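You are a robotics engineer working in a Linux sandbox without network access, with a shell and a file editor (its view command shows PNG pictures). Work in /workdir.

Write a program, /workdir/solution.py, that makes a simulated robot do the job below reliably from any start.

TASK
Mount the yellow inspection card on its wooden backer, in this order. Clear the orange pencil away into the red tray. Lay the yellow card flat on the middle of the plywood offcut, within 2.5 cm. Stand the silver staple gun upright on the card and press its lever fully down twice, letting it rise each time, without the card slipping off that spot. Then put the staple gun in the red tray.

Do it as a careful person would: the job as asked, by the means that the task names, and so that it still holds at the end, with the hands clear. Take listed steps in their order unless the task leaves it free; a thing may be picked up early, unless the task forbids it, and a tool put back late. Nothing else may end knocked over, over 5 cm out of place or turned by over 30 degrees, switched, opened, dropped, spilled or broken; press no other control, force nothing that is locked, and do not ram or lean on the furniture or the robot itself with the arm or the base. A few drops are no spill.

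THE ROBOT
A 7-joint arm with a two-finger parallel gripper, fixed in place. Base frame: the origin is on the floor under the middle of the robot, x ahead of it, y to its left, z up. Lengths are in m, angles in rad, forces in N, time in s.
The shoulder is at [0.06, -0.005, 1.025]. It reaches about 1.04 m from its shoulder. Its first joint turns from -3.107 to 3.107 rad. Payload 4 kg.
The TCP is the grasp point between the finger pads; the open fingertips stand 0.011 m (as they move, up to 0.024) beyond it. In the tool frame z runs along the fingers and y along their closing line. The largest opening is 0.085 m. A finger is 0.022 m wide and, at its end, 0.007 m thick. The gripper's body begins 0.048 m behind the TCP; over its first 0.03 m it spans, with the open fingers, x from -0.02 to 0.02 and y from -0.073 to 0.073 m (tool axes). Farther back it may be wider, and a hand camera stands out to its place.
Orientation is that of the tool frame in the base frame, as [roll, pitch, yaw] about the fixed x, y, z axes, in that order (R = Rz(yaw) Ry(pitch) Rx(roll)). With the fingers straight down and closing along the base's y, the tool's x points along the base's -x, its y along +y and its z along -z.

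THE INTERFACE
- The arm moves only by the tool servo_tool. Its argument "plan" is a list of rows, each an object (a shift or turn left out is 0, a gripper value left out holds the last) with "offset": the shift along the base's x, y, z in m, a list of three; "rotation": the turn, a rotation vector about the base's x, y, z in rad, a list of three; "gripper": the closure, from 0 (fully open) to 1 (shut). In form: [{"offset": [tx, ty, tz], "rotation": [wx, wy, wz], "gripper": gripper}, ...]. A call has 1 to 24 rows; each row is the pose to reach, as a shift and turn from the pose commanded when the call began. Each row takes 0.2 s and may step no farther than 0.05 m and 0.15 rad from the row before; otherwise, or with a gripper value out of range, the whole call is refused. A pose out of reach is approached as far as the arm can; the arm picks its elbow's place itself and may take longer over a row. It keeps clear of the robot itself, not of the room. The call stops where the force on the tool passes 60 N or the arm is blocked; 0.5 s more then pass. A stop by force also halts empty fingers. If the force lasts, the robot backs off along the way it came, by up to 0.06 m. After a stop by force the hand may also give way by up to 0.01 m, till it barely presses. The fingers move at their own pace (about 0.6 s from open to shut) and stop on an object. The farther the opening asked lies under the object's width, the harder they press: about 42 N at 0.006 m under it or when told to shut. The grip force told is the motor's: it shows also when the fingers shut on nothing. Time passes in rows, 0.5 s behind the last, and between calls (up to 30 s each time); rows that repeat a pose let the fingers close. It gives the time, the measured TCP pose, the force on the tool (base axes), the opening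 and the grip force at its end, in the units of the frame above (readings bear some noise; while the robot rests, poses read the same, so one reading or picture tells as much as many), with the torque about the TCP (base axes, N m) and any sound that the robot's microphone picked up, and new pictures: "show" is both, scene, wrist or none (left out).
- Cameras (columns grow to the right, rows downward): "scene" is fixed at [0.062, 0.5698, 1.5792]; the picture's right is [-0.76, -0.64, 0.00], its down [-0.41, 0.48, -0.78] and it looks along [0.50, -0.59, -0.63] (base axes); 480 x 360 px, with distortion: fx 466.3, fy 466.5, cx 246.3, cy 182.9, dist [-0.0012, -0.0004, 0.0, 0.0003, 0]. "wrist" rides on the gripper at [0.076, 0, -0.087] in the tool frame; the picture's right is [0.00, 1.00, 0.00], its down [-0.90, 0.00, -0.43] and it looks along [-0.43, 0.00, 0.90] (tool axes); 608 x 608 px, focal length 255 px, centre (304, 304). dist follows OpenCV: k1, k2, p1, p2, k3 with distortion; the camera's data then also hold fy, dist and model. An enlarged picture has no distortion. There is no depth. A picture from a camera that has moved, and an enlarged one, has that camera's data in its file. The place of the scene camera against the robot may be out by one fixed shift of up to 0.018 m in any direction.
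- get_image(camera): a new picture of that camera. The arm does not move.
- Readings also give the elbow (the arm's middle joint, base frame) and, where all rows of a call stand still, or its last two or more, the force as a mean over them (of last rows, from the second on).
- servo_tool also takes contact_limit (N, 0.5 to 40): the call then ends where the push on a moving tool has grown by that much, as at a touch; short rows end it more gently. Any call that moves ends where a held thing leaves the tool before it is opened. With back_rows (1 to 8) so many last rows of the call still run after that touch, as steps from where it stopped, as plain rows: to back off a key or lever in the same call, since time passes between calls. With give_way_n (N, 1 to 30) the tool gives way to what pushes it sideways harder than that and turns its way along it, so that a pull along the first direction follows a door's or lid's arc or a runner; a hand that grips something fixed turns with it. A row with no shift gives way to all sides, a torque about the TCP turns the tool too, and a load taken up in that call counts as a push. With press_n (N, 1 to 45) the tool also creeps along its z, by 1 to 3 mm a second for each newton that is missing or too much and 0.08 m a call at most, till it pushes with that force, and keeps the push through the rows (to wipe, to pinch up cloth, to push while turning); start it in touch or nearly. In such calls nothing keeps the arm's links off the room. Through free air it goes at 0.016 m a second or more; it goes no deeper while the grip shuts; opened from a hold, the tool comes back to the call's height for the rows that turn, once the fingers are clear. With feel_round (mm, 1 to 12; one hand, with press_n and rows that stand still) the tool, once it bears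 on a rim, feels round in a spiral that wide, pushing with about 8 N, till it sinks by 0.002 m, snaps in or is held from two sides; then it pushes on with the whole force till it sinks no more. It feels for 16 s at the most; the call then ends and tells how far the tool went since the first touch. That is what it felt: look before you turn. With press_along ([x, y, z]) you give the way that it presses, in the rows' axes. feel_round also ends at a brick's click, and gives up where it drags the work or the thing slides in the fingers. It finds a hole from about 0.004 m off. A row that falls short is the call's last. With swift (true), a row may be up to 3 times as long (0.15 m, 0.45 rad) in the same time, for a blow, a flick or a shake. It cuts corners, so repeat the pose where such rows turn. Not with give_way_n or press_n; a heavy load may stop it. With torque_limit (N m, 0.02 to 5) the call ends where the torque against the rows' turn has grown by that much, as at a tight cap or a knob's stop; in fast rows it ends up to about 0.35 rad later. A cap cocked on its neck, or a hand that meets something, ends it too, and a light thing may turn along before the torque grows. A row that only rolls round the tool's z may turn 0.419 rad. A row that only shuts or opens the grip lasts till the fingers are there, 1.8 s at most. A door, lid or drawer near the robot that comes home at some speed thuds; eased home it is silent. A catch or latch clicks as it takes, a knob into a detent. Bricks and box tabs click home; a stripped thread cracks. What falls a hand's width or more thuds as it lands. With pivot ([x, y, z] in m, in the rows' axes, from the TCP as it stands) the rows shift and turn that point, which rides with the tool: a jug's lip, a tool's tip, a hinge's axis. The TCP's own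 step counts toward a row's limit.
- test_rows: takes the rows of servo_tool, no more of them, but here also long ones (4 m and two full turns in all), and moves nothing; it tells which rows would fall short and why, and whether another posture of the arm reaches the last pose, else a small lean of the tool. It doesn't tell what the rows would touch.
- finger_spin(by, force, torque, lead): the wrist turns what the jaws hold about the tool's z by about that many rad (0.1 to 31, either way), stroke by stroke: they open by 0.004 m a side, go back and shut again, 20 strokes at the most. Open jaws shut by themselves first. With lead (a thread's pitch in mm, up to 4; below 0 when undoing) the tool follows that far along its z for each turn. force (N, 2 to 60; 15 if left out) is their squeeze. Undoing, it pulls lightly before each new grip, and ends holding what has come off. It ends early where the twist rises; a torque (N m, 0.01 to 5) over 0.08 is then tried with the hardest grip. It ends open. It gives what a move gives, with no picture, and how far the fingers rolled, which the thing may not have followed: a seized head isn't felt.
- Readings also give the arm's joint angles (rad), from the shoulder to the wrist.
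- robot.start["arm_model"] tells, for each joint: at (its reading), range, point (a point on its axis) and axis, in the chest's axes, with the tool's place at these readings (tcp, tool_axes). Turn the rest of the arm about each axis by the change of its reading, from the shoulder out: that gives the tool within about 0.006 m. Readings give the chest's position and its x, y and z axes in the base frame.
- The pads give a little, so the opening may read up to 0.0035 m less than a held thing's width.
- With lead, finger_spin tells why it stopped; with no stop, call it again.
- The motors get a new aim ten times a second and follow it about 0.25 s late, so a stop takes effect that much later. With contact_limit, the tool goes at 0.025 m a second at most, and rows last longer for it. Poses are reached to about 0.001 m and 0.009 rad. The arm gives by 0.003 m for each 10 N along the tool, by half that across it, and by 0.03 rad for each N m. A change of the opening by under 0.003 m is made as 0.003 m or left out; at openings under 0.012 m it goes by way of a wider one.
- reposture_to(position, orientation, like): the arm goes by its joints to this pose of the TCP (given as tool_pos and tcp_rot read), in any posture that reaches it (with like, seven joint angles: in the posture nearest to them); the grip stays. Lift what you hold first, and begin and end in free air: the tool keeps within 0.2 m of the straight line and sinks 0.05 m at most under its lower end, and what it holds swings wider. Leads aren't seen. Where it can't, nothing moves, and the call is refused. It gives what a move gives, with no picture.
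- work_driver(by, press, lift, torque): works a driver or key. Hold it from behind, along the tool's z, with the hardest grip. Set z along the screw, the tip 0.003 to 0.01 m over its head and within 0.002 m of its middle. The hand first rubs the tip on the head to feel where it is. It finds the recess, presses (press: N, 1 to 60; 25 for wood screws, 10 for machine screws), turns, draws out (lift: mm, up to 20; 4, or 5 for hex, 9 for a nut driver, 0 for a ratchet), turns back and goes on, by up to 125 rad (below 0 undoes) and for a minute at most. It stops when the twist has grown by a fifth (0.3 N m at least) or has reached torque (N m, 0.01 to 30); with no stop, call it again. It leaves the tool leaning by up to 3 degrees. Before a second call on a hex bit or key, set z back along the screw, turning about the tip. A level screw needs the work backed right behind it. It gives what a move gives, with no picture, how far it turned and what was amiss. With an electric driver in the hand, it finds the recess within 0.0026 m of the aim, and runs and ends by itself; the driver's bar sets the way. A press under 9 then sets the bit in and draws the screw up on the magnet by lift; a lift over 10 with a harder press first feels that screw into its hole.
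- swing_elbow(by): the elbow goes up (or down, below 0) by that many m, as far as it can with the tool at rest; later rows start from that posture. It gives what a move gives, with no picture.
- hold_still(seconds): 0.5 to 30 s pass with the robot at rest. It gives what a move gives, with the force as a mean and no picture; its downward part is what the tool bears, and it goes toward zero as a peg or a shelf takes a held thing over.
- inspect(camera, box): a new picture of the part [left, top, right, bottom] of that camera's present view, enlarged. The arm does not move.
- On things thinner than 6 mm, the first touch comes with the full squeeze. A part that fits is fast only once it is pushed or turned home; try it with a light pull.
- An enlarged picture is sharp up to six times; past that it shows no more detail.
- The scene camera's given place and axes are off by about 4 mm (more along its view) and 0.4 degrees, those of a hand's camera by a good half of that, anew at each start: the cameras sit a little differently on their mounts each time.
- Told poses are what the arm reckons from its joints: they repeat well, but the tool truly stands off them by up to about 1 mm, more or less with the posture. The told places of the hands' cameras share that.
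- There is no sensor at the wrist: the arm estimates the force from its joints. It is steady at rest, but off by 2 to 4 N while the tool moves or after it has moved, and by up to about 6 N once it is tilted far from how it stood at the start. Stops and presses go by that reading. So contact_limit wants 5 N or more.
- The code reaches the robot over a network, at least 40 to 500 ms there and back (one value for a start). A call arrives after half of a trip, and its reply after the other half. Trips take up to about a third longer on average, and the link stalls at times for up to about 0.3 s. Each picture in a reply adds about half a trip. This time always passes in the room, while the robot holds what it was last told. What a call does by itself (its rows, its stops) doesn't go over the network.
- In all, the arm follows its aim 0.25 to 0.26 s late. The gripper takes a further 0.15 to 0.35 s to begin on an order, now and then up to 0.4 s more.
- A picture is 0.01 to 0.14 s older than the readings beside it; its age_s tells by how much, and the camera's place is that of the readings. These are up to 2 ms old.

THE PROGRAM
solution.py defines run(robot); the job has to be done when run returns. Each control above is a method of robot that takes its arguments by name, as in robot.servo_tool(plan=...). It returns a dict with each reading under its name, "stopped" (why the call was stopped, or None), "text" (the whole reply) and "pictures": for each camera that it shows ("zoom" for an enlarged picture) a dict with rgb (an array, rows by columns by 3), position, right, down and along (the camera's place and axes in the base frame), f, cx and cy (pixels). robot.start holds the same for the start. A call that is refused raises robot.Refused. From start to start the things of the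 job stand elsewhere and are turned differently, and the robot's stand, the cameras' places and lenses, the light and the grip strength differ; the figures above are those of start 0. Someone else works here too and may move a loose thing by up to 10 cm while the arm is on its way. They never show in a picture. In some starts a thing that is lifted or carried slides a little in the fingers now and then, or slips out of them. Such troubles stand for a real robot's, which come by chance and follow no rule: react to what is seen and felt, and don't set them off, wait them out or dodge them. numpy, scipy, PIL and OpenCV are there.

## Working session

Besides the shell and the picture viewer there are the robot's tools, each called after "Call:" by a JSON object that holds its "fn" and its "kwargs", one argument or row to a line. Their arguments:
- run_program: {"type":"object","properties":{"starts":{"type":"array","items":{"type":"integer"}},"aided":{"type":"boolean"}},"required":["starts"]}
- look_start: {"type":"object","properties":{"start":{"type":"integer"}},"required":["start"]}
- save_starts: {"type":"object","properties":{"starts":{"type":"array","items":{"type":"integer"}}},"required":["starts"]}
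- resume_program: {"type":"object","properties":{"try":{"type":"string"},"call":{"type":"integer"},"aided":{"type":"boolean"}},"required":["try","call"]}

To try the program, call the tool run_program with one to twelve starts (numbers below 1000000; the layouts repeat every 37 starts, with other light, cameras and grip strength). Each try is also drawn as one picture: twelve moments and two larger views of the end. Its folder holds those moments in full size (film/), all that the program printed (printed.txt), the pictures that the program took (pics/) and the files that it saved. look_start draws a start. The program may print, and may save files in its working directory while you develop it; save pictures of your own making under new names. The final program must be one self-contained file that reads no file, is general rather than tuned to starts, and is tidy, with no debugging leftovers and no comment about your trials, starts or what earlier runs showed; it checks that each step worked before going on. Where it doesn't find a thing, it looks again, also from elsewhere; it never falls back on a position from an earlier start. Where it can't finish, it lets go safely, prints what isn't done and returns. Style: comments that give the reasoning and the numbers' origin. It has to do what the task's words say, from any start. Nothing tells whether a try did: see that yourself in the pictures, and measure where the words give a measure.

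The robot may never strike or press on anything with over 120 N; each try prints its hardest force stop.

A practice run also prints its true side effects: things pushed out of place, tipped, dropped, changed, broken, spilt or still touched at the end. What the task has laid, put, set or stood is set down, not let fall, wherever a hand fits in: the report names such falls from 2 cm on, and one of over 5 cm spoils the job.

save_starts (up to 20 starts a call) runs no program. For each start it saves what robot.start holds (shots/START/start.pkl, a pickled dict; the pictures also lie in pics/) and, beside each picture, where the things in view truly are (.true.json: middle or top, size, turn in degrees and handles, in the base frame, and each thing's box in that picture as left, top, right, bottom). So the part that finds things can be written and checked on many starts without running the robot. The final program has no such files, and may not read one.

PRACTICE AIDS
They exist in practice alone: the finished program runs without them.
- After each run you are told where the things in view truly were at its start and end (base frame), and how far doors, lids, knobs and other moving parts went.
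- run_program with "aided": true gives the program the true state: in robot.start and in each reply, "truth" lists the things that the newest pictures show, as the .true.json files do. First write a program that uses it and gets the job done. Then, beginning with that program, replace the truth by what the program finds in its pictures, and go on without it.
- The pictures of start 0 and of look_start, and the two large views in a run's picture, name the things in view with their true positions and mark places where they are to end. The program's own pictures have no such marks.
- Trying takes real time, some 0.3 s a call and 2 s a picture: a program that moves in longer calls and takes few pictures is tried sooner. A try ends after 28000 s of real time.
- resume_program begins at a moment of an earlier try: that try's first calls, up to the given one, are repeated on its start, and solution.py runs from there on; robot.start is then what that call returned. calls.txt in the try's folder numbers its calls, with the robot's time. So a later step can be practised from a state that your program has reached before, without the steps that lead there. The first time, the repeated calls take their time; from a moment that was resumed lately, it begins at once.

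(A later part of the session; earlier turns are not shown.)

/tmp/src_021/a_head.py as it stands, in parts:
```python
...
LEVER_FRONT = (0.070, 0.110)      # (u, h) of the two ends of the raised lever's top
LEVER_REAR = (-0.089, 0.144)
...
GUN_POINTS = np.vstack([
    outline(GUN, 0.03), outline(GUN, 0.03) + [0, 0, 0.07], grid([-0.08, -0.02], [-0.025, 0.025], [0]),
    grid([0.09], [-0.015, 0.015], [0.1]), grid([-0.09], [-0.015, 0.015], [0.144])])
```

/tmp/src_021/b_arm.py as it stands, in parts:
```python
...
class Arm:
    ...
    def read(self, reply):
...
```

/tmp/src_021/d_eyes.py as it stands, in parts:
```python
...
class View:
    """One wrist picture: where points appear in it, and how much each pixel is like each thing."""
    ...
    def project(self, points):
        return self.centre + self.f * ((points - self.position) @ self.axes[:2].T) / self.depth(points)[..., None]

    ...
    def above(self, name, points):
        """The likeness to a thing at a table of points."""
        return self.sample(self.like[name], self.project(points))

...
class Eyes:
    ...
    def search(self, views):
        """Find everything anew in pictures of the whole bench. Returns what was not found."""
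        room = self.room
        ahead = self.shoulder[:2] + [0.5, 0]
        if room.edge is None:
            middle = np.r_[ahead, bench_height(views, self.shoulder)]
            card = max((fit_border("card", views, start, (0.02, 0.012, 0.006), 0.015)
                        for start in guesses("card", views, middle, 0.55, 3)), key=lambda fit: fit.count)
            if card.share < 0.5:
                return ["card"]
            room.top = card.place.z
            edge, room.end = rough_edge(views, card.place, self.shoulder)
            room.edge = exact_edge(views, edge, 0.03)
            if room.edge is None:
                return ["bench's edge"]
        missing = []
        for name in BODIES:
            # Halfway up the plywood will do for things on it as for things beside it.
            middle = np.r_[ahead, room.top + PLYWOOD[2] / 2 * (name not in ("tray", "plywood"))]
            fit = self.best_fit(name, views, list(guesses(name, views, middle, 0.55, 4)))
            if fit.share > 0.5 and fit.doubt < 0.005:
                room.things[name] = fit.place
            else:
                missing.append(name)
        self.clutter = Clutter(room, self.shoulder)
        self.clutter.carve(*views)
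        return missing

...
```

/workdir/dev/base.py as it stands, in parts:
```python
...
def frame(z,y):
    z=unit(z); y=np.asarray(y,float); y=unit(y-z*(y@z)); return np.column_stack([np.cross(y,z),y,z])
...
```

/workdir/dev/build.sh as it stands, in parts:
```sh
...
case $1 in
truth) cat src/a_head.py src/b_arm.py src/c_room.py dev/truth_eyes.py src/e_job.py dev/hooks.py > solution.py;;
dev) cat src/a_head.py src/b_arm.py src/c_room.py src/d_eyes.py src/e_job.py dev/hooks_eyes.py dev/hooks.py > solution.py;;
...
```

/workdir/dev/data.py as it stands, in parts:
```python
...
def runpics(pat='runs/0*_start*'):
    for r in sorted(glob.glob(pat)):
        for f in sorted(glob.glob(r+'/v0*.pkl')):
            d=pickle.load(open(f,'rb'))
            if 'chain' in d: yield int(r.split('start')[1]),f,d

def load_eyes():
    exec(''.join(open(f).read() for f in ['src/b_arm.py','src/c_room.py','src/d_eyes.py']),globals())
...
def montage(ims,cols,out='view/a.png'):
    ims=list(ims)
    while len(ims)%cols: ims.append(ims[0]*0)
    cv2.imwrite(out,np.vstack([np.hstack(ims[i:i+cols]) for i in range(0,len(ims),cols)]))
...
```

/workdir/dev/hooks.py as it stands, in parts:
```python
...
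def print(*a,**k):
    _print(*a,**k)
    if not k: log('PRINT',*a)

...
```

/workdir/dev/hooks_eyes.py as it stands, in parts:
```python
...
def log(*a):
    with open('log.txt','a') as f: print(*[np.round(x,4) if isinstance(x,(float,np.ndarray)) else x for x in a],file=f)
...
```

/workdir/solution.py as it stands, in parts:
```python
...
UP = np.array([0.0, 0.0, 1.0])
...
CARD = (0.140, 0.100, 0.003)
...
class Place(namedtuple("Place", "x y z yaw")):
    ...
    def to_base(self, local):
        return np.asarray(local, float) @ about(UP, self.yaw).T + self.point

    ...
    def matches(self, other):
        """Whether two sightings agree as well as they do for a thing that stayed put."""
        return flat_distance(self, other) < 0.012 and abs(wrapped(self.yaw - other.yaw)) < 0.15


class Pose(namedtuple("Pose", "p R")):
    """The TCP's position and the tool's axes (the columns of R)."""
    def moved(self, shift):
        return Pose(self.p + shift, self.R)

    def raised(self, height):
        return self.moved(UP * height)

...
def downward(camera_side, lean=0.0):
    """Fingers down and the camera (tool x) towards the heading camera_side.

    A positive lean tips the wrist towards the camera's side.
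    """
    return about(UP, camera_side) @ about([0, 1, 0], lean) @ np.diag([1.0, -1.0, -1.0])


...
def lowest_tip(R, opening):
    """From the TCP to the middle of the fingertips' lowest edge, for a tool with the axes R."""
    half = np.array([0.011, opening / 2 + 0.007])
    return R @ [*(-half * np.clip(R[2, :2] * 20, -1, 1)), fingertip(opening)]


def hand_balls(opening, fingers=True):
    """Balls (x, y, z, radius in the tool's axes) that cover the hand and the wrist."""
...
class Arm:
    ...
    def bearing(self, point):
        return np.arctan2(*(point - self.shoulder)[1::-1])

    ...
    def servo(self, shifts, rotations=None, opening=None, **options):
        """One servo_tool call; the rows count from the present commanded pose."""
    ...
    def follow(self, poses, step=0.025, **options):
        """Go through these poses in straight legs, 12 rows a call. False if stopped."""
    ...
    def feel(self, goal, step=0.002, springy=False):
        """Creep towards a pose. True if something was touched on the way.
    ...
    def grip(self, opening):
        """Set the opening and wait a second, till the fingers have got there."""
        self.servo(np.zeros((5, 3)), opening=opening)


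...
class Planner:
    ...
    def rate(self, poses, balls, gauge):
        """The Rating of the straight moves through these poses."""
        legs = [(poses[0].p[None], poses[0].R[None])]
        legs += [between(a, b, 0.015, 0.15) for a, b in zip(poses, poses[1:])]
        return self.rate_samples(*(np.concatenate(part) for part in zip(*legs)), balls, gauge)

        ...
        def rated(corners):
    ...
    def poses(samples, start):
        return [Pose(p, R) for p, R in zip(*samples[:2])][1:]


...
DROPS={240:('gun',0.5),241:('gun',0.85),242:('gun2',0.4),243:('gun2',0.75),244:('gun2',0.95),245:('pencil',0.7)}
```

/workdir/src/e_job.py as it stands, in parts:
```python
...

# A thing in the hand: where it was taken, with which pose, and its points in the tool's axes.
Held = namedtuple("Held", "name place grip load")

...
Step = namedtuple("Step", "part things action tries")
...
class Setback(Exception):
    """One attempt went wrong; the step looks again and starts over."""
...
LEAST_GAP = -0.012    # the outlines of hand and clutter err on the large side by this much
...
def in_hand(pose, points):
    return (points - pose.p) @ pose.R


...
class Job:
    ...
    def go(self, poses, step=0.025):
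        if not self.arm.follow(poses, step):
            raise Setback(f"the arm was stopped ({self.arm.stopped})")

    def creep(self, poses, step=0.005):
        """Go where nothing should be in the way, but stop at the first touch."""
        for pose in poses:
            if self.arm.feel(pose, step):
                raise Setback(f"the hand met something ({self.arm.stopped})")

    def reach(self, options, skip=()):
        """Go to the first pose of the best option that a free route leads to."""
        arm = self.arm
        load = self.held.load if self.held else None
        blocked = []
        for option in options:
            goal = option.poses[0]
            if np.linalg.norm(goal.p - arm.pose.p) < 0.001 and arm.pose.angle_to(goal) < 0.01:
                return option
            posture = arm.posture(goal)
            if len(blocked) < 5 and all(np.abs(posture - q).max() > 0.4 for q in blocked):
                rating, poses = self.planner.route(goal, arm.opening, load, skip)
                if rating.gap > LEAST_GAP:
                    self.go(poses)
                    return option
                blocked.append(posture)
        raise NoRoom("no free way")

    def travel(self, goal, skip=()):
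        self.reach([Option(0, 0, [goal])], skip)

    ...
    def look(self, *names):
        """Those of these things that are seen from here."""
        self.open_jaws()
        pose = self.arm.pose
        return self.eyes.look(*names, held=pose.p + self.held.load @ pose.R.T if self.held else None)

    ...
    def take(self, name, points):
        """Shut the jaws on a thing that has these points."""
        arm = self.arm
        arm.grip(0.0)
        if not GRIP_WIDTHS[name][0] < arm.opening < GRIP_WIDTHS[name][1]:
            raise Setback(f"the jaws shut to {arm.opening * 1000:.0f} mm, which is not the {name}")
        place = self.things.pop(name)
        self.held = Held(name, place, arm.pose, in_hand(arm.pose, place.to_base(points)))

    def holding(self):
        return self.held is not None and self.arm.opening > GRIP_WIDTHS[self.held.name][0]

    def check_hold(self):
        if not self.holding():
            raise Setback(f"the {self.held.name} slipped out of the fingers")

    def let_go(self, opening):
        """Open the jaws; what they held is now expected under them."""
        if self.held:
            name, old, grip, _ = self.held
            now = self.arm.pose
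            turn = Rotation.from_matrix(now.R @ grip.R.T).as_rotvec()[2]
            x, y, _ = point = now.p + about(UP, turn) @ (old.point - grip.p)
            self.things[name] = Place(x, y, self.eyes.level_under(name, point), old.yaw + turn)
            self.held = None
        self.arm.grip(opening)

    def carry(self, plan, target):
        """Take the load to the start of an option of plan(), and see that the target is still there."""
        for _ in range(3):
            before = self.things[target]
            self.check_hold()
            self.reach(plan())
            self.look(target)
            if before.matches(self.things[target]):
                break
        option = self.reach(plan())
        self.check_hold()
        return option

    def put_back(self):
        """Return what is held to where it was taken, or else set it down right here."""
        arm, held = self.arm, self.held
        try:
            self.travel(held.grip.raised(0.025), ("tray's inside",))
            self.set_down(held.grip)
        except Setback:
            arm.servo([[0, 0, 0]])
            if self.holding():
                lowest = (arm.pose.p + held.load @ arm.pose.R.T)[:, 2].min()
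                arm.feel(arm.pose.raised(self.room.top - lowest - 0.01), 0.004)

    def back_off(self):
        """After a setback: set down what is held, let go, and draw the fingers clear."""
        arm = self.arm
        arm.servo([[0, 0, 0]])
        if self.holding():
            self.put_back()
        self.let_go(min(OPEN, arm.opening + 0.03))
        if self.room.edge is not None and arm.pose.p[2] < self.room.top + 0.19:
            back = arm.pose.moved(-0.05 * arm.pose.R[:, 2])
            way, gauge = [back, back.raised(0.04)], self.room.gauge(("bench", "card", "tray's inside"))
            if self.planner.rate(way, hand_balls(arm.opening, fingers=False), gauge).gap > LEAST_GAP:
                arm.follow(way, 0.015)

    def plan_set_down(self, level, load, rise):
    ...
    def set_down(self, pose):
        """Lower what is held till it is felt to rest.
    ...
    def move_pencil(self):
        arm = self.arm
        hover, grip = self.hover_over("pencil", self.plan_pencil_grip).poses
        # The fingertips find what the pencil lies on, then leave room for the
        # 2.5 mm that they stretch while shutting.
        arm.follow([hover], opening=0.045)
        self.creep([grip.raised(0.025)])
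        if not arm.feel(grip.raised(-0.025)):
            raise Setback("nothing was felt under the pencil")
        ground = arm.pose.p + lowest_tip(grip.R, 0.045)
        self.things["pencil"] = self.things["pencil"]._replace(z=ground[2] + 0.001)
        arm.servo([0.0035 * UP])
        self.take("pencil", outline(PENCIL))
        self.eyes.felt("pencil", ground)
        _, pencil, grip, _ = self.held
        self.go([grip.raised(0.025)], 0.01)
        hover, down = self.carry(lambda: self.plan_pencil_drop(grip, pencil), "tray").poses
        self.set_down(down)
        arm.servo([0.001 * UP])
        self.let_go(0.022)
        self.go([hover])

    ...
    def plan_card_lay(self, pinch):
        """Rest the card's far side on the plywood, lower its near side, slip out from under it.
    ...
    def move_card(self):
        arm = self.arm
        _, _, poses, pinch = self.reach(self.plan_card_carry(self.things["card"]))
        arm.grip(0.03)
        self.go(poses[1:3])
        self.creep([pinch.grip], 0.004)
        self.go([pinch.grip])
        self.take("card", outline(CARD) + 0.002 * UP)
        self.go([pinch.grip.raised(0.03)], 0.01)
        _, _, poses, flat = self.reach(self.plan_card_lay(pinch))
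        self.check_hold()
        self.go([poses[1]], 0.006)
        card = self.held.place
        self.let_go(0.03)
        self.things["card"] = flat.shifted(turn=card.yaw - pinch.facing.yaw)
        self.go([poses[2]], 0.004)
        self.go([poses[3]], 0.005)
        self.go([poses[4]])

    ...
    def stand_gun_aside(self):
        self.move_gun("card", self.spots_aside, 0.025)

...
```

View /workdir/runs/019_start221/film.png

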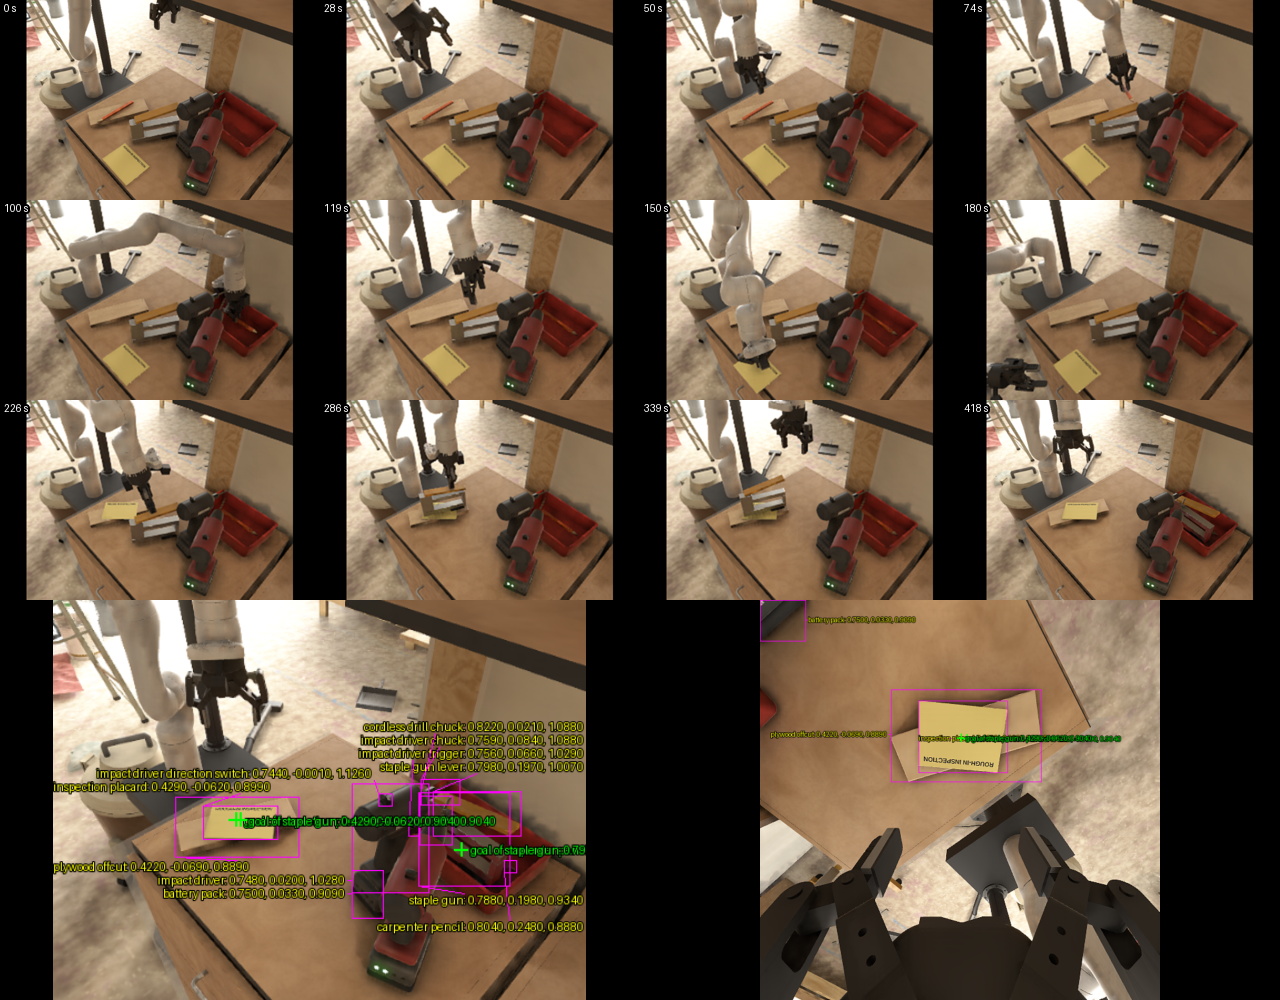

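```bash
cd /workdir && cat dev/data.py; for r in runs/021_*; do echo $r; grep -n "DROP\|regrip\|carry\|Setback" $r/log.txt | cut -c1-150 | head -8; done
```

```text
import sys,json,pickle,glob,time,numpy as np
exec(''.join(open(f).read() for f in ['src/a_head.py']))
NAMES={'pencil':'carpenter pencil','card':'inspection placard','plywood':'plywood offcut','tray':'punch list tray','gun':'staple gun'}
def true_place(t):
    c=t.get('centre',t.get('top')); z=t['foot_top_z'][0] if 'foot_top_z' in t else c[2]-0.004
    return Place(c[0],c[1],z,np.radians(t['yaw']))
def layout_truth(s):
    T={}
    for c in ['wrist','scene']:
        for t in json.load(open(f'shots/{s%37}/pics/000_{c}.true.json'))['things']: T[t['name']]=t
    return {k:true_place(T[v]) for k,v in NAMES.items()}
def bench_frame(s):
    p=layout_truth(s)['plywood']; yaw=round((p.yaw+np.radians(112))/(np.pi/2))*np.pi/2
    return Place(*(p.point-about(UP,yaw)@[0.42,-0.019,0.88]),yaw)
def proj(pic,P):
    d=np.asarray(P)-pic['position']; z=d@pic['along']
    return np.c_[pic['cx']+pic['f']*(d@pic['right'])/z,pic['cy']+pic['f']*(d@pic['down'])/z]
def startpics():
    for s in range(37): yield s,pickle.load(open(f'shots/{s}/start.pkl','rb'))['pictures']['wrist'],layout_truth(s)
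def runpics(pat='runs/0*_start*'):
    for r in sorted(glob.glob(pat)):
        for f in sorted(glob.glob(r+'/v0*.pkl')):
            d=pickle.load(open(f,'rb'))
            if 'chain' in d: yield int(r.split('start')[1]),f,d

def load_eyes():
    exec(''.join(open(f).read() for f in ['src/b_arm.py','src/c_room.py','src/d_eyes.py']),globals())
def seen_place(k,p):
    return p.shifted(-0.0122) if k=='pencil' else p
def held_points(d):
    if not d.get('held') and d['opening']>0.08: return None
    k=d.get('held') or ('pencil' if d['opening']<0.02 else 'gun')
    if k not in d['truth']: return None
    p,R=d['pose']; t=d['truth'][k]; pl=true_place(t)
    if k=='gun': return pl.to_base(grid([-0.09,0.09],[-0.015,0.015],[0,0.11]))
    return pl.to_base(outline(PENCIL))
def err(k,a,b):
    l=b.to_local(a.point); per=2*np.pi if k=='gun' else np.pi
    return np.r_[l*1000,np.degrees(wrapped(a.yaw-b.yaw,per))]
SH=np.array([0.06,-0.005,1.025])
def surveys(pat='runs/0*_start*'):
    for r in sorted(glob.glob(pat)):
        ds=[pickle.load(open(f,'rb')) for f in sorted(glob.glob(r+'/v00[1-7].pkl'))]
        ds=[d for d in ds if 'survey' in d.get('chain',())]
        if ds: yield int(r.split('start')[1]),r,ds
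def show_hull(room,s):
    corner,cell,field=room.clutter; o=bench_frame(s)
    xs,ys,zs=np.arange(0.25,1.15,0.0025),np.arange(0.45,-0.25,-0.0025),np.arange(0.89,1.25,0.01)
    P=o.to_base(grid(ys,xs,zs)[:,[1,0,2]]); d=ndimage.map_coordinates(field,((P-corner)/cell).T,order=0,cval=1).reshape(len(ys),len(xs),-1)
    h=((d<0.001)*(zs-0.88)).max(-1); im=cv2.applyColorMap((h/0.36*255).astype(np.uint8),cv2.COLORMAP_TURBO); im[h==0]=230
    px=lambda p:np.int32(np.c_[(p[:,0]-0.25)/0.0025,(0.45-p[:,1])/0.0025])
    for k,pl in room.things.items():
        sz=dict(pencil=PENCIL,card=CARD,plywood=PLYWOOD,tray=TRAY,gun=GUN)[k]
        cv2.polylines(im,[cv2.convexHull(px(o.to_local(pl.to_base(outline(sz)))))],True,(0,0,0),1)
    for x,y,a in ((0.748,0.07,80),(0.852,-0.012,110)):
        cv2.polylines(im,[px(Place(x,y,0,np.radians(a)).to_base([[-.062,-.035,0],[.09,-.035,0],[.09,0,0],[.17,0,0],[.09,0,0],[.09,.035,0],[-.062,.035,0]]))],True,(255,0,255),1)
    cv2.putText(im,str(s),(3,15),0,0.5,(0,0,0),1); im[-1]=0; im[:,-1]=0
    return im
def montage(ims,cols,out='view/a.png'):
    ims=list(ims)
    while len(ims)%cols: ims.append(ims[0]*0)
    cv2.imwrite(out,np.vstack([np.hstack(ims[i:i+cols]) for i in range(0,len(ims),cols)]))
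def allpics():
    """(label, start, picture, true places, held)"""
    for s in list(range(37))+list(range(1000,1060)):
        yield f's{s}',s,pickle.load(open(f'shots/{s}/start.pkl','rb'))['pictures']['wrist'],layout_truth(s),None
    for s,f,d in runpics():
        if f.startswith('runs/00[1-6]') or f.startswith('runs/006'): continue
        T=layout_truth(s); T.update({k:true_place(t) for k,t in d['truth'].items()})
        yield f[5:].replace('start',''),s,d['pic'],T,held_points(d)
def draw_fit(v,k,place,reach=0.004,im=None):
    im=np.ascontiguousarray(v.rgb.astype(np.uint8)[...,::-1]) if im is None else im
    pts,n,found,ins=v.edges(k,place,reach); px=v.project(place.to_base(pts))
    for p,q,i in zip(px,found,ins):
        cv2.circle(im,tuple(np.int32(np.round(p))),1,(255,0,0) if i else (255,0,255),-1)
        if np.isfinite(q).all(): cv2.circle(im,tuple(np.int32(np.round(q))),1,(0,255,0),-1)
    return im
def replay(r,upto):
    """Room and Clutter as they were after snap number upto of a dev run."""
    D=[pickle.load(open(f'{r}/v{i:03d}.pkl','rb')) for i in range(1,upto+2)]
    room=Room()
    def state(d): room.top,room.edge,room.end=d['top'],Place(*d['edge']),d['end']; room.things.clear(); room.things.update({k:Place(*p) for k,p in d['things'].items()})
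    state(D[3]); c=Clutter(room,SH)
    for i,d in enumerate(D[:-1]):
        if i>=3: state(D[i+1]); room.things.update({k:Place(*p) for k,p in d['things'].items() if k not in room.things})
        if d['held_points'] is None and d['opening']>0.08: c.see_through(View(d['pic']))
    room.clutter=c.distances(); return room,c,D
runs/021_start240
34:snap 10 t 80.2 _w/move_pencil/carry ('tray',) w 0.0141
92:PRINT DROP gun at [ 0.505  -0.0573  0.9617] lowest 0.0409 t 287.0
93:PRINT regrip 0.0319
94:snap 22 t 293.4 stand_gun_on_card/move_gun/carry ('card',) w 0.0319
97:snap 23 t 297.3 stand_gun_on_card/move_gun/carry ('card',) w 0.0312
runs/021_start241
35:snap 10 t 75.2 _w/move_pencil/carry ('tray',) w 0.014
94:PRINT DROP gun at [ 0.5044 -0.049   0.9685] lowest 0.047 t 246.3
95:PRINT regrip 0.0321
96:snap 22 t 251.2 stand_gun_on_card/move_gun/carry ('card',) w 0.0321
101:PRINT Setback: the hand met something (stopped in row 3: the force on the tool changed by as much as was asked; the commanded pose now lies on the
135:snap 29 t 329.0 stand_gun_on_card/move_gun/carry ('card',) w 0.034
182:snap 38 t 437.9 put_gun_away/move_gun/carry ('tray',) w 0.0349
runs/021_start242
34:snap 10 t 73.6 _w/move_pencil/carry ('tray',) w 0.0139
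91:snap 22 t 248.1 stand_gun_on_card/move_gun/carry ('card',) w 0.034
138:PRINT DROP gun at [0.5096 0.0955 1.0017] lowest 0.0808 t 346.9
139:PRINT regrip 0.0
140:PRINT Setback: dropped (test). Looking again.
runs/021_start243
37:snap 10 t 84.9 _w/move_pencil/carry ('tray',) w 0.014
97:snap 22 t 296.0 stand_gun_on_card/move_gun/carry ('card',) w 0.034
145:PRINT DROP gun at [ 0.656  -0.0568  1.0164] lowest 0.0937 t 421.2
146:PRINT regrip 0.0324
148:snap 31 t 429.3 put_gun_away/move_gun/carry ('tray',) w 0.0392
152:snap 32 t 432.8 put_gun_away/move_gun/carry ('tray',) w 0.0436
158:PRINT Setback: the hand met something (stopped in row 5: the force on the tool changed by as much as was asked; the commanded pose now lies on the
167:PRINT Setback: no free way. Looking again.
runs/021_start244
36:snap 10 t 82.9 _w/move_pencil/carry ('tray',) w 0.014
80:snap 20 t 247.3 stand_gun_on_card/move_gun/carry ('card',) w 0.0339
128:PRINT DROP gun at [0.5707 0.2808 1.0022] lowest 0.0812 t 371.2
129:PRINT regrip 0.0
130:PRINT Setback: dropped (test). Looking again.
runs/021_start245
34:PRINT DROP pencil at [0.6009 0.1315 0.9858] lowest 0.1007 t 77.3
35:PRINT regrip 0.0
36:PRINT Setback: dropped (test). Looking again.
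55:snap 14 t 127.9 _w/move_pencil/carry ('tray',) w 0.0141
126:snap 29 t 349.4 stand_gun_on_card/move_gun/carry ('card',) w 0.0339
174:snap 38 t 468.4 put_gun_away/move_gun/carry ('tray',) w 0.0357
```

```bash
cd /workdir && cat > /tmp/held.py <<'E'
exec(open('dev/data.py').read()); load_eyes()
ims=[]
for f in ['021_start240/v022','021_start241/v022','021_start243/v031','021_start241/v029','021_start241/v038','021_start242/v022','021_start243/v022','021_start245/v038']:
    d=pickle.load(open(f'runs/{f}.pkl','rb')); v=View(d['pic'],d['held_points'])
    im=np.ascontiguousarray(d['pic']['rgb'][...,::-1])
    for p in v.project(d['held_points']): cv2.circle(im,tuple(np.int32(np.clip(p,-999,2000))),3,(255,0,255),-1)
    cv2.putText(im,f,(5,25),0,0.8,(255,255,255),2)
    ims.append(cv2.resize(im,(380,380),interpolation=cv2.INTER_AREA))
montage(ims,4)
E
python3 /tmp/held.py
```

```text
(no output)
```

View /workdir/view/a.png

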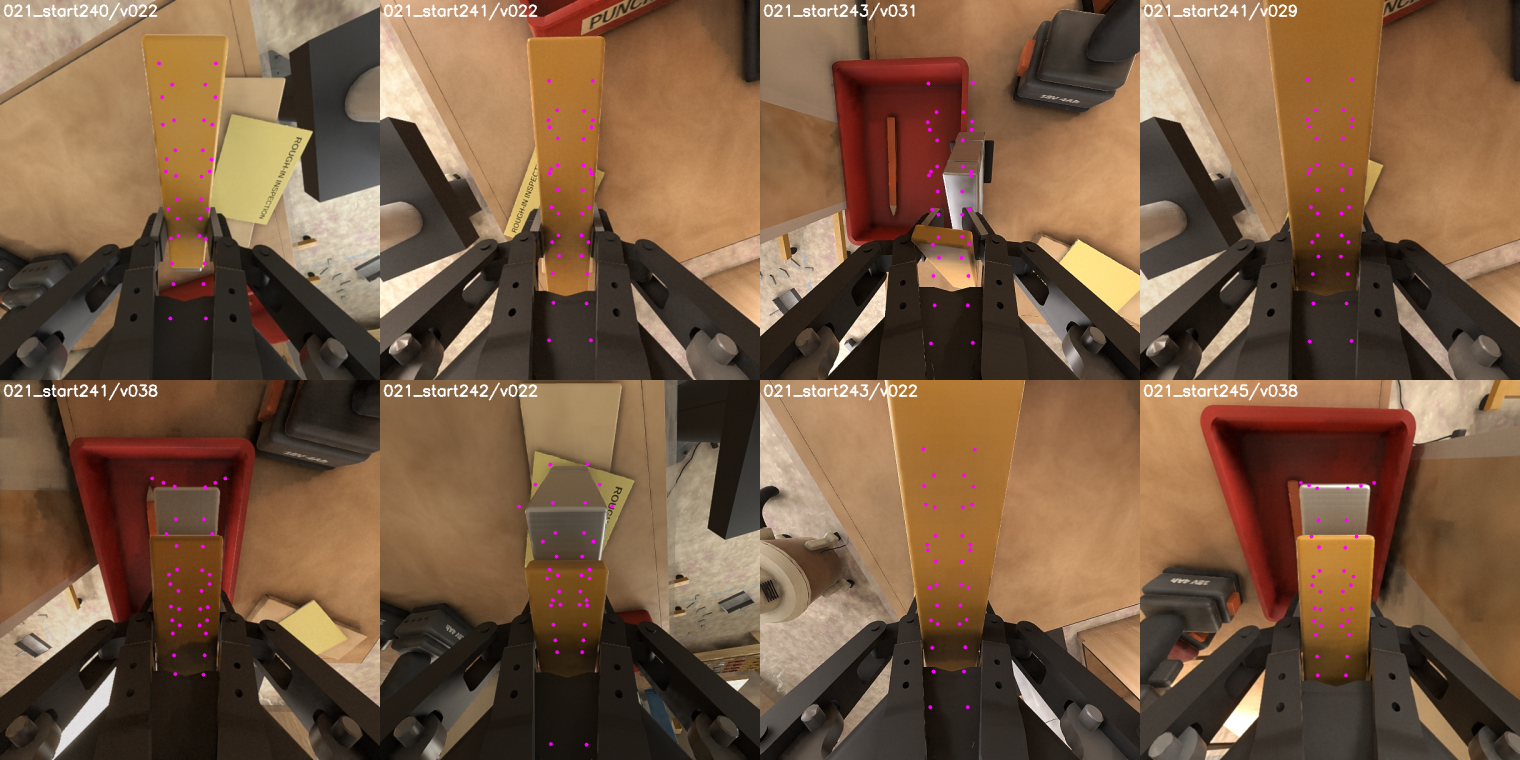

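```bash
cd /workdir && for r in 018_start201 019_start215 019_start221; do echo $r; grep "move_gun/carry\|set down\|w 0.03" runs/$r/log.txt | cut -c1-90; done
cat > /tmp/held2.py <<'E'
exec(open('dev/data.py').read()); load_eyes()
out=[]
for s,f,d in runpics('runs/0[12]*_start*'):
    if d.get('held')!='gun' or d.get('held_points') is None: continue
    P=d['held_points']
    if len(P)!=len(GUN_POINTS): continue
    A=np.linalg.lstsq(np.c_[GUN_POINTS,np.ones(len(P))],P,rcond=None)[0]
    t=np.linspace(0,1,30)[:,None]
    top=np.array([[*(np.array(LEVER_FRONT)+a*np.subtract(LEVER_REAR,LEVER_FRONT))[:1],side,(np.array(LEVER_FRONT)+a*np.subtract(LEVER_REAR,LEVER_FRONT))[1]] for a in np.linspace(0.02,0.98,40) for side in np.linspace(-0.015,0.015,11)])
    W=np.c_[top,np.ones(len(top))]@A
    v=View(d['pic'],np.array([P[0],P[0],P[0]]))
    l=v.above('gun',W[None])[0]; ok=np.isfinite(l)
    out.append((float((l[ok]>0.5).mean()) if ok.any() else -1,int(ok.sum()),f[5:],round(d['opening'],4)))
for o in sorted(out)[:25]: print(o)
print(len(out), np.percentile([o[0] for o in out],[25,50,75]))
E
python3 /tmp/held2.py
```

```text
018_start201
set down dz 0.0001 w 0.014
snap 34 t 293.9 stand_gun_on_card/move_gun/carry ('card',) w 0.0388
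t 300.7 [ 0.4292 -0.0163  0.9906] F [ 0.6  0.3 -7. ] w 0.0388 stopped in row 12: the force
set down dz 0.0022 w 0.0388
snap 46 t 402.6 put_gun_away/move_gun/carry ('tray',) w 0.034
t 411.8 [0.5769 0.2309 0.9736] F [ 1.1 -0.5 -7.3] w 0.034 stopped in row 12: the force on 
set down dz 0.0004 w 0.034
019_start215
set down dz -0.0001 w 0.0139
snap 30 t 300.1 stand_gun_on_card/move_gun/carry ('card',) w 0.0341
t 308.6 [ 0.4261 -0.0204  0.9894] F [-0.4 -0.6 -5.2] w 0.0341 stopped in row 12: the force
t 310.1 [ 0.426  -0.0204  0.9894] F [ 0.4 -0.7 -4.7] w 0.0341 stopped in row 3: the force 
set down dz -0.0003 w 0.0341
snap 42 t 434.8 put_gun_away/move_gun/carry ('tray',) w 0.0389
t 444.2 [0.6551 0.296  0.9726] F [ 0.7 -1.3 -5.5] w 0.0384 stopped in row 12: the force on
t 445.9 [0.6547 0.2964 0.9727] F [-0.5 -1.1 -3.4] w 0.0384 stopped in row 4: the force on 
set down dz 0.0015 w 0.0384
019_start221
set down dz -0.0202 w 0.014
snap 27 t 241.3 stand_gun_on_card/move_gun/carry ('card',) w 0.034
t 248.9 [ 0.4267 -0.0566  0.9885] F [ 0.2 -3.2 -5.9] w 0.034 stopped in row 12: the force 
t 250.3 [ 0.4264 -0.0567  0.9885] F [-0.1 -2.4 -5.7] w 0.034 stopped in row 3: the force o
set down dz 0.0002 w 0.034
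snap 39 t 379.4 put_gun_away/move_gun/carry ('tray',) w 0.0388
t 391.8 [0.7684 0.2    0.9703] F [ 0.4 -3.  -5. ] w 0.0384 stopped in row 12: the force on
t 393.4 [0.7689 0.1998 0.9704] F [ 2.2 -1.  -4.8] w 0.0384 stopped in row 4: the force on 
set down dz 0.0006 w 0.0384
(-1, 0, '015_start104/v027.pkl', 0.039)
(-1, 0, '016_start111/v018.pkl', 0.0416)
(-1, 0, '016_start112/v029.pkl', 0.0341)
(-1, 0, '016_start113/v023.pkl', 0.0395)
(-1, 0, '016_start115/v027.pkl', 0.0387)
(-1, 0, '016_start116/v024.pkl', 0.0407)
(-1, 0, '018_start201/v034.pkl', 0.0388)
(-1, 0, '019_start208/v029.pkl', 0.0336)
(-1, 0, '019_start215/v030.pkl', 0.0341)
(-1, 0, '019_start215/v042.pkl', 0.0389)
(-1, 0, '019_start216/v027.pkl', 0.0337)
(-1, 0, '019_start216/v039.pkl', 0.0353)
(-1, 0, '020_start233/v040.pkl', 0.0367)
(0.0, 164, '021_start243/v031.pkl', 0.0392)
(0.0, 164, '021_start243/v032.pkl', 0.0436)
(0.13131313131313133, 99, '021_start240/v023.pkl', 0.0312)
(0.30303030303030304, 33, '018_start204/v048.pkl', 0.0339)
(0.3838383838383838, 99, '021_start240/v022.pkl', 0.0319)
(0.42424242424242425, 33, '019_start217/v041.pkl', 0.0335)
(0.43902439024390244, 164, '019_start214/v039.pkl', 0.0338)
(0.5636363636363636, 165, '021_start241/v022.pkl', 0.0321)
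(0.6623376623376623, 154, '018_start206/v039.pkl', 0.0339)
(0.7878787878787878, 132, '021_start243/v022.pkl', 0.034)
(0.8, 165, '015_start103/v037.pkl', 0.0344)
(0.8169934640522876, 153, '015_start101/v022.pkl', 0.0336)
93 [0.8        0.90909091 0.90909091]
```

```bash
cd /workdir && cat > /tmp/op.py <<'E'
import glob,pickle,re
rows=[]
for r in sorted(glob.glob('runs/01[89]_*')+glob.glob('runs/020_*')):
    xs=[pickle.load(open(f,'rb')) for f in sorted(glob.glob(r+'/x*.pkl'))]
    sh=[round(x['opening']*1000,1) for x in xs if x['tag']==('shut_gun',)]
    L=open(r+'/log.txt').read()
    ca=[round(float(w)*1000,1) for w in re.findall(r"move_gun/carry \(.*\) w ([\d.]+)",L)]
    # placement error seen afterwards
    mv=[]
    lines=L.split('\n')
    for i,l in enumerate(lines):
        if l.startswith('set down'):
            name='pencil' if float(l.split()[-1])<0.02 else 'gun'
            for m in lines[i:]:
                if m.startswith(f'   {name} ok'): mv.append(re.search(r'moved (\d+)',m).group(1)); break
    print(r[5:],sh,ca,'moved',mv)
E
python3 /tmp/op.py
```

```text
018_start200 [34.7, 34.1] [34.7, 34.1] moved ['2', '2', '2']
018_start201 [39.2, 34.4] [38.8, 34.0] moved ['4', '2', '6']
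018_start202 [33.6, 34.9] [33.6, 34.9] moved ['3', '1', '1']
018_start203 [34.7, 33.5] [34.7, 33.5] moved ['1', '2', '1']
018_start204 [33.9, 33.9] [33.9, 33.9] moved ['1', '1', '2']
018_start205 [33.6, 34.5] [33.6, 34.5] moved ['1', '2', '1']
018_start206 [35.1, 33.9] [35.1, 33.9] moved ['5', '1', '3']
018_start207 [33.5, 34.4, 34.0] [33.5, 34.0, 34.0] moved ['5', '1', '1', '3']
018_start208 [] [] moved []
018_start209 [33.1, 34.0] [33.1, 34.0] moved ['2', '5', '3']
018_start210 [34.4, 35.3] [34.4, 35.3] moved ['1', '1', '2']
018_start211 [33.6, 34.0] [33.6, 34.0] moved ['3', '1', '4']
019_start208 [33.6, 34.4] [33.6, 34.4] moved ['2', '3', '1']
019_start212 [33.2, 34.8] [33.2, 34.8] moved ['2', '2', '1']
019_start213 [33.7, 34.3] [33.7, 34.3] moved ['4', '1', '2']
019_start214 [33.8, 33.8] [33.8, 33.8] moved ['2', '0', '3']
019_start215 [34.1, 38.9] [34.1, 38.9] moved ['1', '2', '1']
019_start216 [33.7, 35.3] [33.7, 35.3] moved ['1', '1', '4']
019_start217 [34.1, 34.1] [34.1, 33.5] moved ['2', '1', '2']
019_start218 [34.8, 34.8] [34.8, 34.8] moved ['3', '1', '1']
019_start219 [36.0, 34.3] [36.0, 34.3] moved ['3', '1', '2']
019_start220 [33.2, 34.4] [33.2, 34.4] moved ['1', '1', '2']
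019_start221 [34.0, 38.8] [34.0, 38.8] moved ['4', '1', '2']
019_start222 [33.4, 35.3] [33.4, 35.3] moved ['1', '1', '0']
020_start230 [] [36.0, 34.0] moved ['1', '1', '1', '1']
020_start231 [] [] moved ['1']
020_start232 [] [34.3, 33.2] moved ['1', '0', '0', '4']
020_start233 [] [33.1, 36.7] moved ['2', '1', '2', '3']
020_start234 [] [33.1, 36.7] moved ['2', '1', '5']
020_start235 [] [33.6, 35.3] moved ['1', '0', '2']
```

```bash
cd /workdir && python3 - <<'E'
import re
p='src/e_job.py'; s=open(p).read()
def rep(a,b):
    global s
    assert s.count(a)==1,(s.count(a),a); s=s.replace(a,b)
rep('''# A thing in the hand: where it was taken, with which pose, and its points in the tool's axes.
Held = namedtuple("Held", "name place grip load")''',
'''# A thing in the hand: where it was taken, with which pose and opening, and its
# points in the tool's axes.
Held = namedtuple("Held", "name place grip opening load")''')
rep('''                if rating.gap > LEAST_GAP:
                    self.go(poses)
                    return option
''','''                if rating.gap > LEAST_GAP:
                    leg = 4 if self.held else len(poses)    # the hold is checked every 8 cm
                    for first in range(0, len(poses), leg):
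                        self.go(poses[first:first + leg])
                        self.check_hold()
                    return option
''')
rep('''Held(name, place, arm.pose, in_hand(arm.pose, place.to_base(points)))''','''Held(name, place, arm.pose, arm.opening, in_hand(arm.pose, place.to_base(points)))''')
rep('''    def check_hold(self):
        if not self.holding():
            raise Setback(f"the {self.held.name} slipped out of the fingers")
''','''    def check_hold(self):
        """Whatever was taken has to be in the fingers still, the gun by its frame.

        The jaws read over 33 mm on the gun's frame, and about 32 mm on its lever.
        """
        held = self.held
        if held and not self.holding():
            raise Setback(f"the {held.name} slipped out of the fingers")
        if held and held.name == "gun" and self.arm.opening < min(held.opening - 0.0005, 0.0328):
            raise Setback("the gun slid down in the fingers")
''')
rep('''            name, old, grip, _ = self.held
''','''            name, old, grip = self.held[:3]
''')
rep('''            before = self.things[target]
            self.check_hold()
            self.reach(plan())
            self.look(target)
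            if before.matches(self.things[target]):
                break
        option = self.reach(plan())
        self.check_hold()
        return option
''','''            before = self.things[target]
            self.check_hold()
            self.reach(plan())
            self.look(target)
            if before.matches(self.things[target]):
                break
        return self.reach(plan())
''')
rep('''        arm, held = self.arm, self.held
        try:
            self.travel(held.grip.raised(0.025), ("tray's inside",))
            self.set_down(held.grip)
        except Setback:
            arm.servo([[0, 0, 0]])
            if self.holding():
                lowest = (arm.pose.p + held.load @ arm.pose.R.T)[:, 2].min()
                arm.feel(arm.pose.raised(self.room.top - lowest - 0.01), 0.004)
''','''        arm, held = self.arm, self.held
        sag = 0.05 if held.name == "gun" else 0.0    # by how much lower it hangs if caught by its lever
        self.held = held._replace(opening=arm.opening, load=held.load - sag * UP @ arm.pose.R)
        with suppress(Setback):
            self.go([arm.pose.raised(sag)], 0.01)
            self.travel(held.grip.raised(sag + 0.025), ("tray's inside",))
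        arm.servo([[0, 0, 0]])
        if self.holding():
            lowest = (arm.pose.p + held.load @ arm.pose.R.T)[:, 2].min()
            arm.feel(arm.pose.raised(self.room.top - lowest - 0.01), 0.003)
''')
rep('''            back = arm.pose.moved(-0.05 * arm.pose.R[:, 2])
            way, gauge = [back, back.raised(0.04)], self.room.gauge(("bench", "card", "tray's inside"))
            if self.planner.rate(way, hand_balls(arm.opening, fingers=False), gauge).gap > LEAST_GAP:
                arm.follow(way, 0.015)
''','''            here, back = arm.pose, arm.pose.moved(-0.05 * arm.pose.R[:, 2])
            balls, gauge = hand_balls(arm.opening), self.room.gauge(("bench", "card", "tray's inside"))
            ways = [[here, back, back.raised(0.05)], [here, here.raised(0.1)], [here, back]]
            rating, way = min(((self.planner.rate(way, balls, gauge), way) for way in ways),
                              key=lambda rated: rated[0].cost)
            if rating.gap > min(LEAST_GAP, self.planner.rate([here], balls, gauge).gap - 0.004):
                arm.follow(way, 0.015)
''')
rep('''        _, pencil, grip, _ = self.held
''','''        pencil, grip = self.held.place, self.held.grip
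''')
rep('''        _, _, poses, flat = self.reach(self.plan_card_lay(pinch))
        self.check_hold()
''','''        _, _, poses, flat = self.reach(self.plan_card_lay(pinch))
''')
open(p,'w').write(s)
p='src/d_eyes.py'; s=open(p).read()
rep("if fit.share > 0.5 and fit.doubt < 0.005:\n                room.things[name] = fit.place\n            else:","if fit.share > 0.55 and fit.doubt < 0.004:\n                room.things[name] = fit.place\n            else:")
open(p,'w').write(s)
E
cat > dev/exp_drop.py <<'E'

# ---- dev experiments
import os
START=int(os.getcwd().split('start')[-1].split('_')[0]); DONE=[]; LEGS=[0]
_go=Job.go
def _g(self,poses,step=0.025):
    name,k=DROPS.get(START,('',0))
    _go(self,poses,step)
    if self.held and not DONE and step>0.02 and name==self.held.name+('2' if self.held.name=='gun' and self.presses>=2 else ''):
        LEGS[0]+=1
        if LEGS[0]<k: return
        DONE.append(1)
        pts=self.arm.pose.p+self.held.load@self.arm.pose.R.T
        log('PRINT DROP',self.held.name,'at',pts.mean(0),'lowest',float(pts[:,2].min()-0.88),'t',self.arm.clock,'w',self.arm.opening)
        self.arm.grip(self.arm.opening+(0.07 if name=='card' else 0.006)); self.arm.grip(0.0); log('PRINT regrip',self.arm.opening)
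Job.go=_g
_ns=Job.next_step; FAKE=[]
def _n(self):
    kind,arg=DROPS.get(START,('',0)); step=_ns(self)
    if not DONE and step:
        if kind=='lean' and step.part==2: return Step(1,('plywood','card'),self.push_card,1)
        if kind=='aside' and step.part==3: return Step(1,('card','gun'),self.aside,1)
    return step
Job.next_step=_n
def _pc(self):
    DONE.append(1); along,across=DROPS[START][1]; arm=self.arm
    ply=self.things['plywood']; card=self.things['card']
    # press on the trailing part of the card, which stays on the plywood longest
    slide=ply.to_base([along,across,0])-ply.point; left=1.0
    point=card.point+CARD[2]*UP-0.035*slide/np.linalg.norm(slide)
    R=downward(arm.bearing(point)); press=Pose(point-lowest_tip(R,0),R)
    self.travel(press.raised(0.09)); arm.grip(0); self.creep([press.raised(0.02)]); arm.feel(press.raised(-0.01))
    pd=dict(press_n=5,press_along=[0,0,-1]); arm.servo(np.zeros((3,3)),**pd)
    arm.servo([slide*min(i/18,1) for i in range(1,21)],**pd); arm.servo([0.004*i*UP for i in range(1,6)]); self.go([arm.pose.raised(0.07)])
    log('PRINT pushed card by',slide)
Job.push_card=_pc
def _as(self):
    DONE.append(1); self.stand_gun_aside(); log('PRINT stood aside')
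Job.aside=_as
E
dev/build.sh dev && cat dev/exp_drop.py >> solution.py && echo "DROPS={250:('gun',1),251:('gun',2),252:('gun2',1),253:('gun2',3),254:('lean',(0,0.065)),255:('lean',(0.03,-0.06)),256:('lean',(0.09,0.0)),257:('aside',0)}" >> solution.py && python3 -m py_compile solution.py
```

```text
(no output)
```

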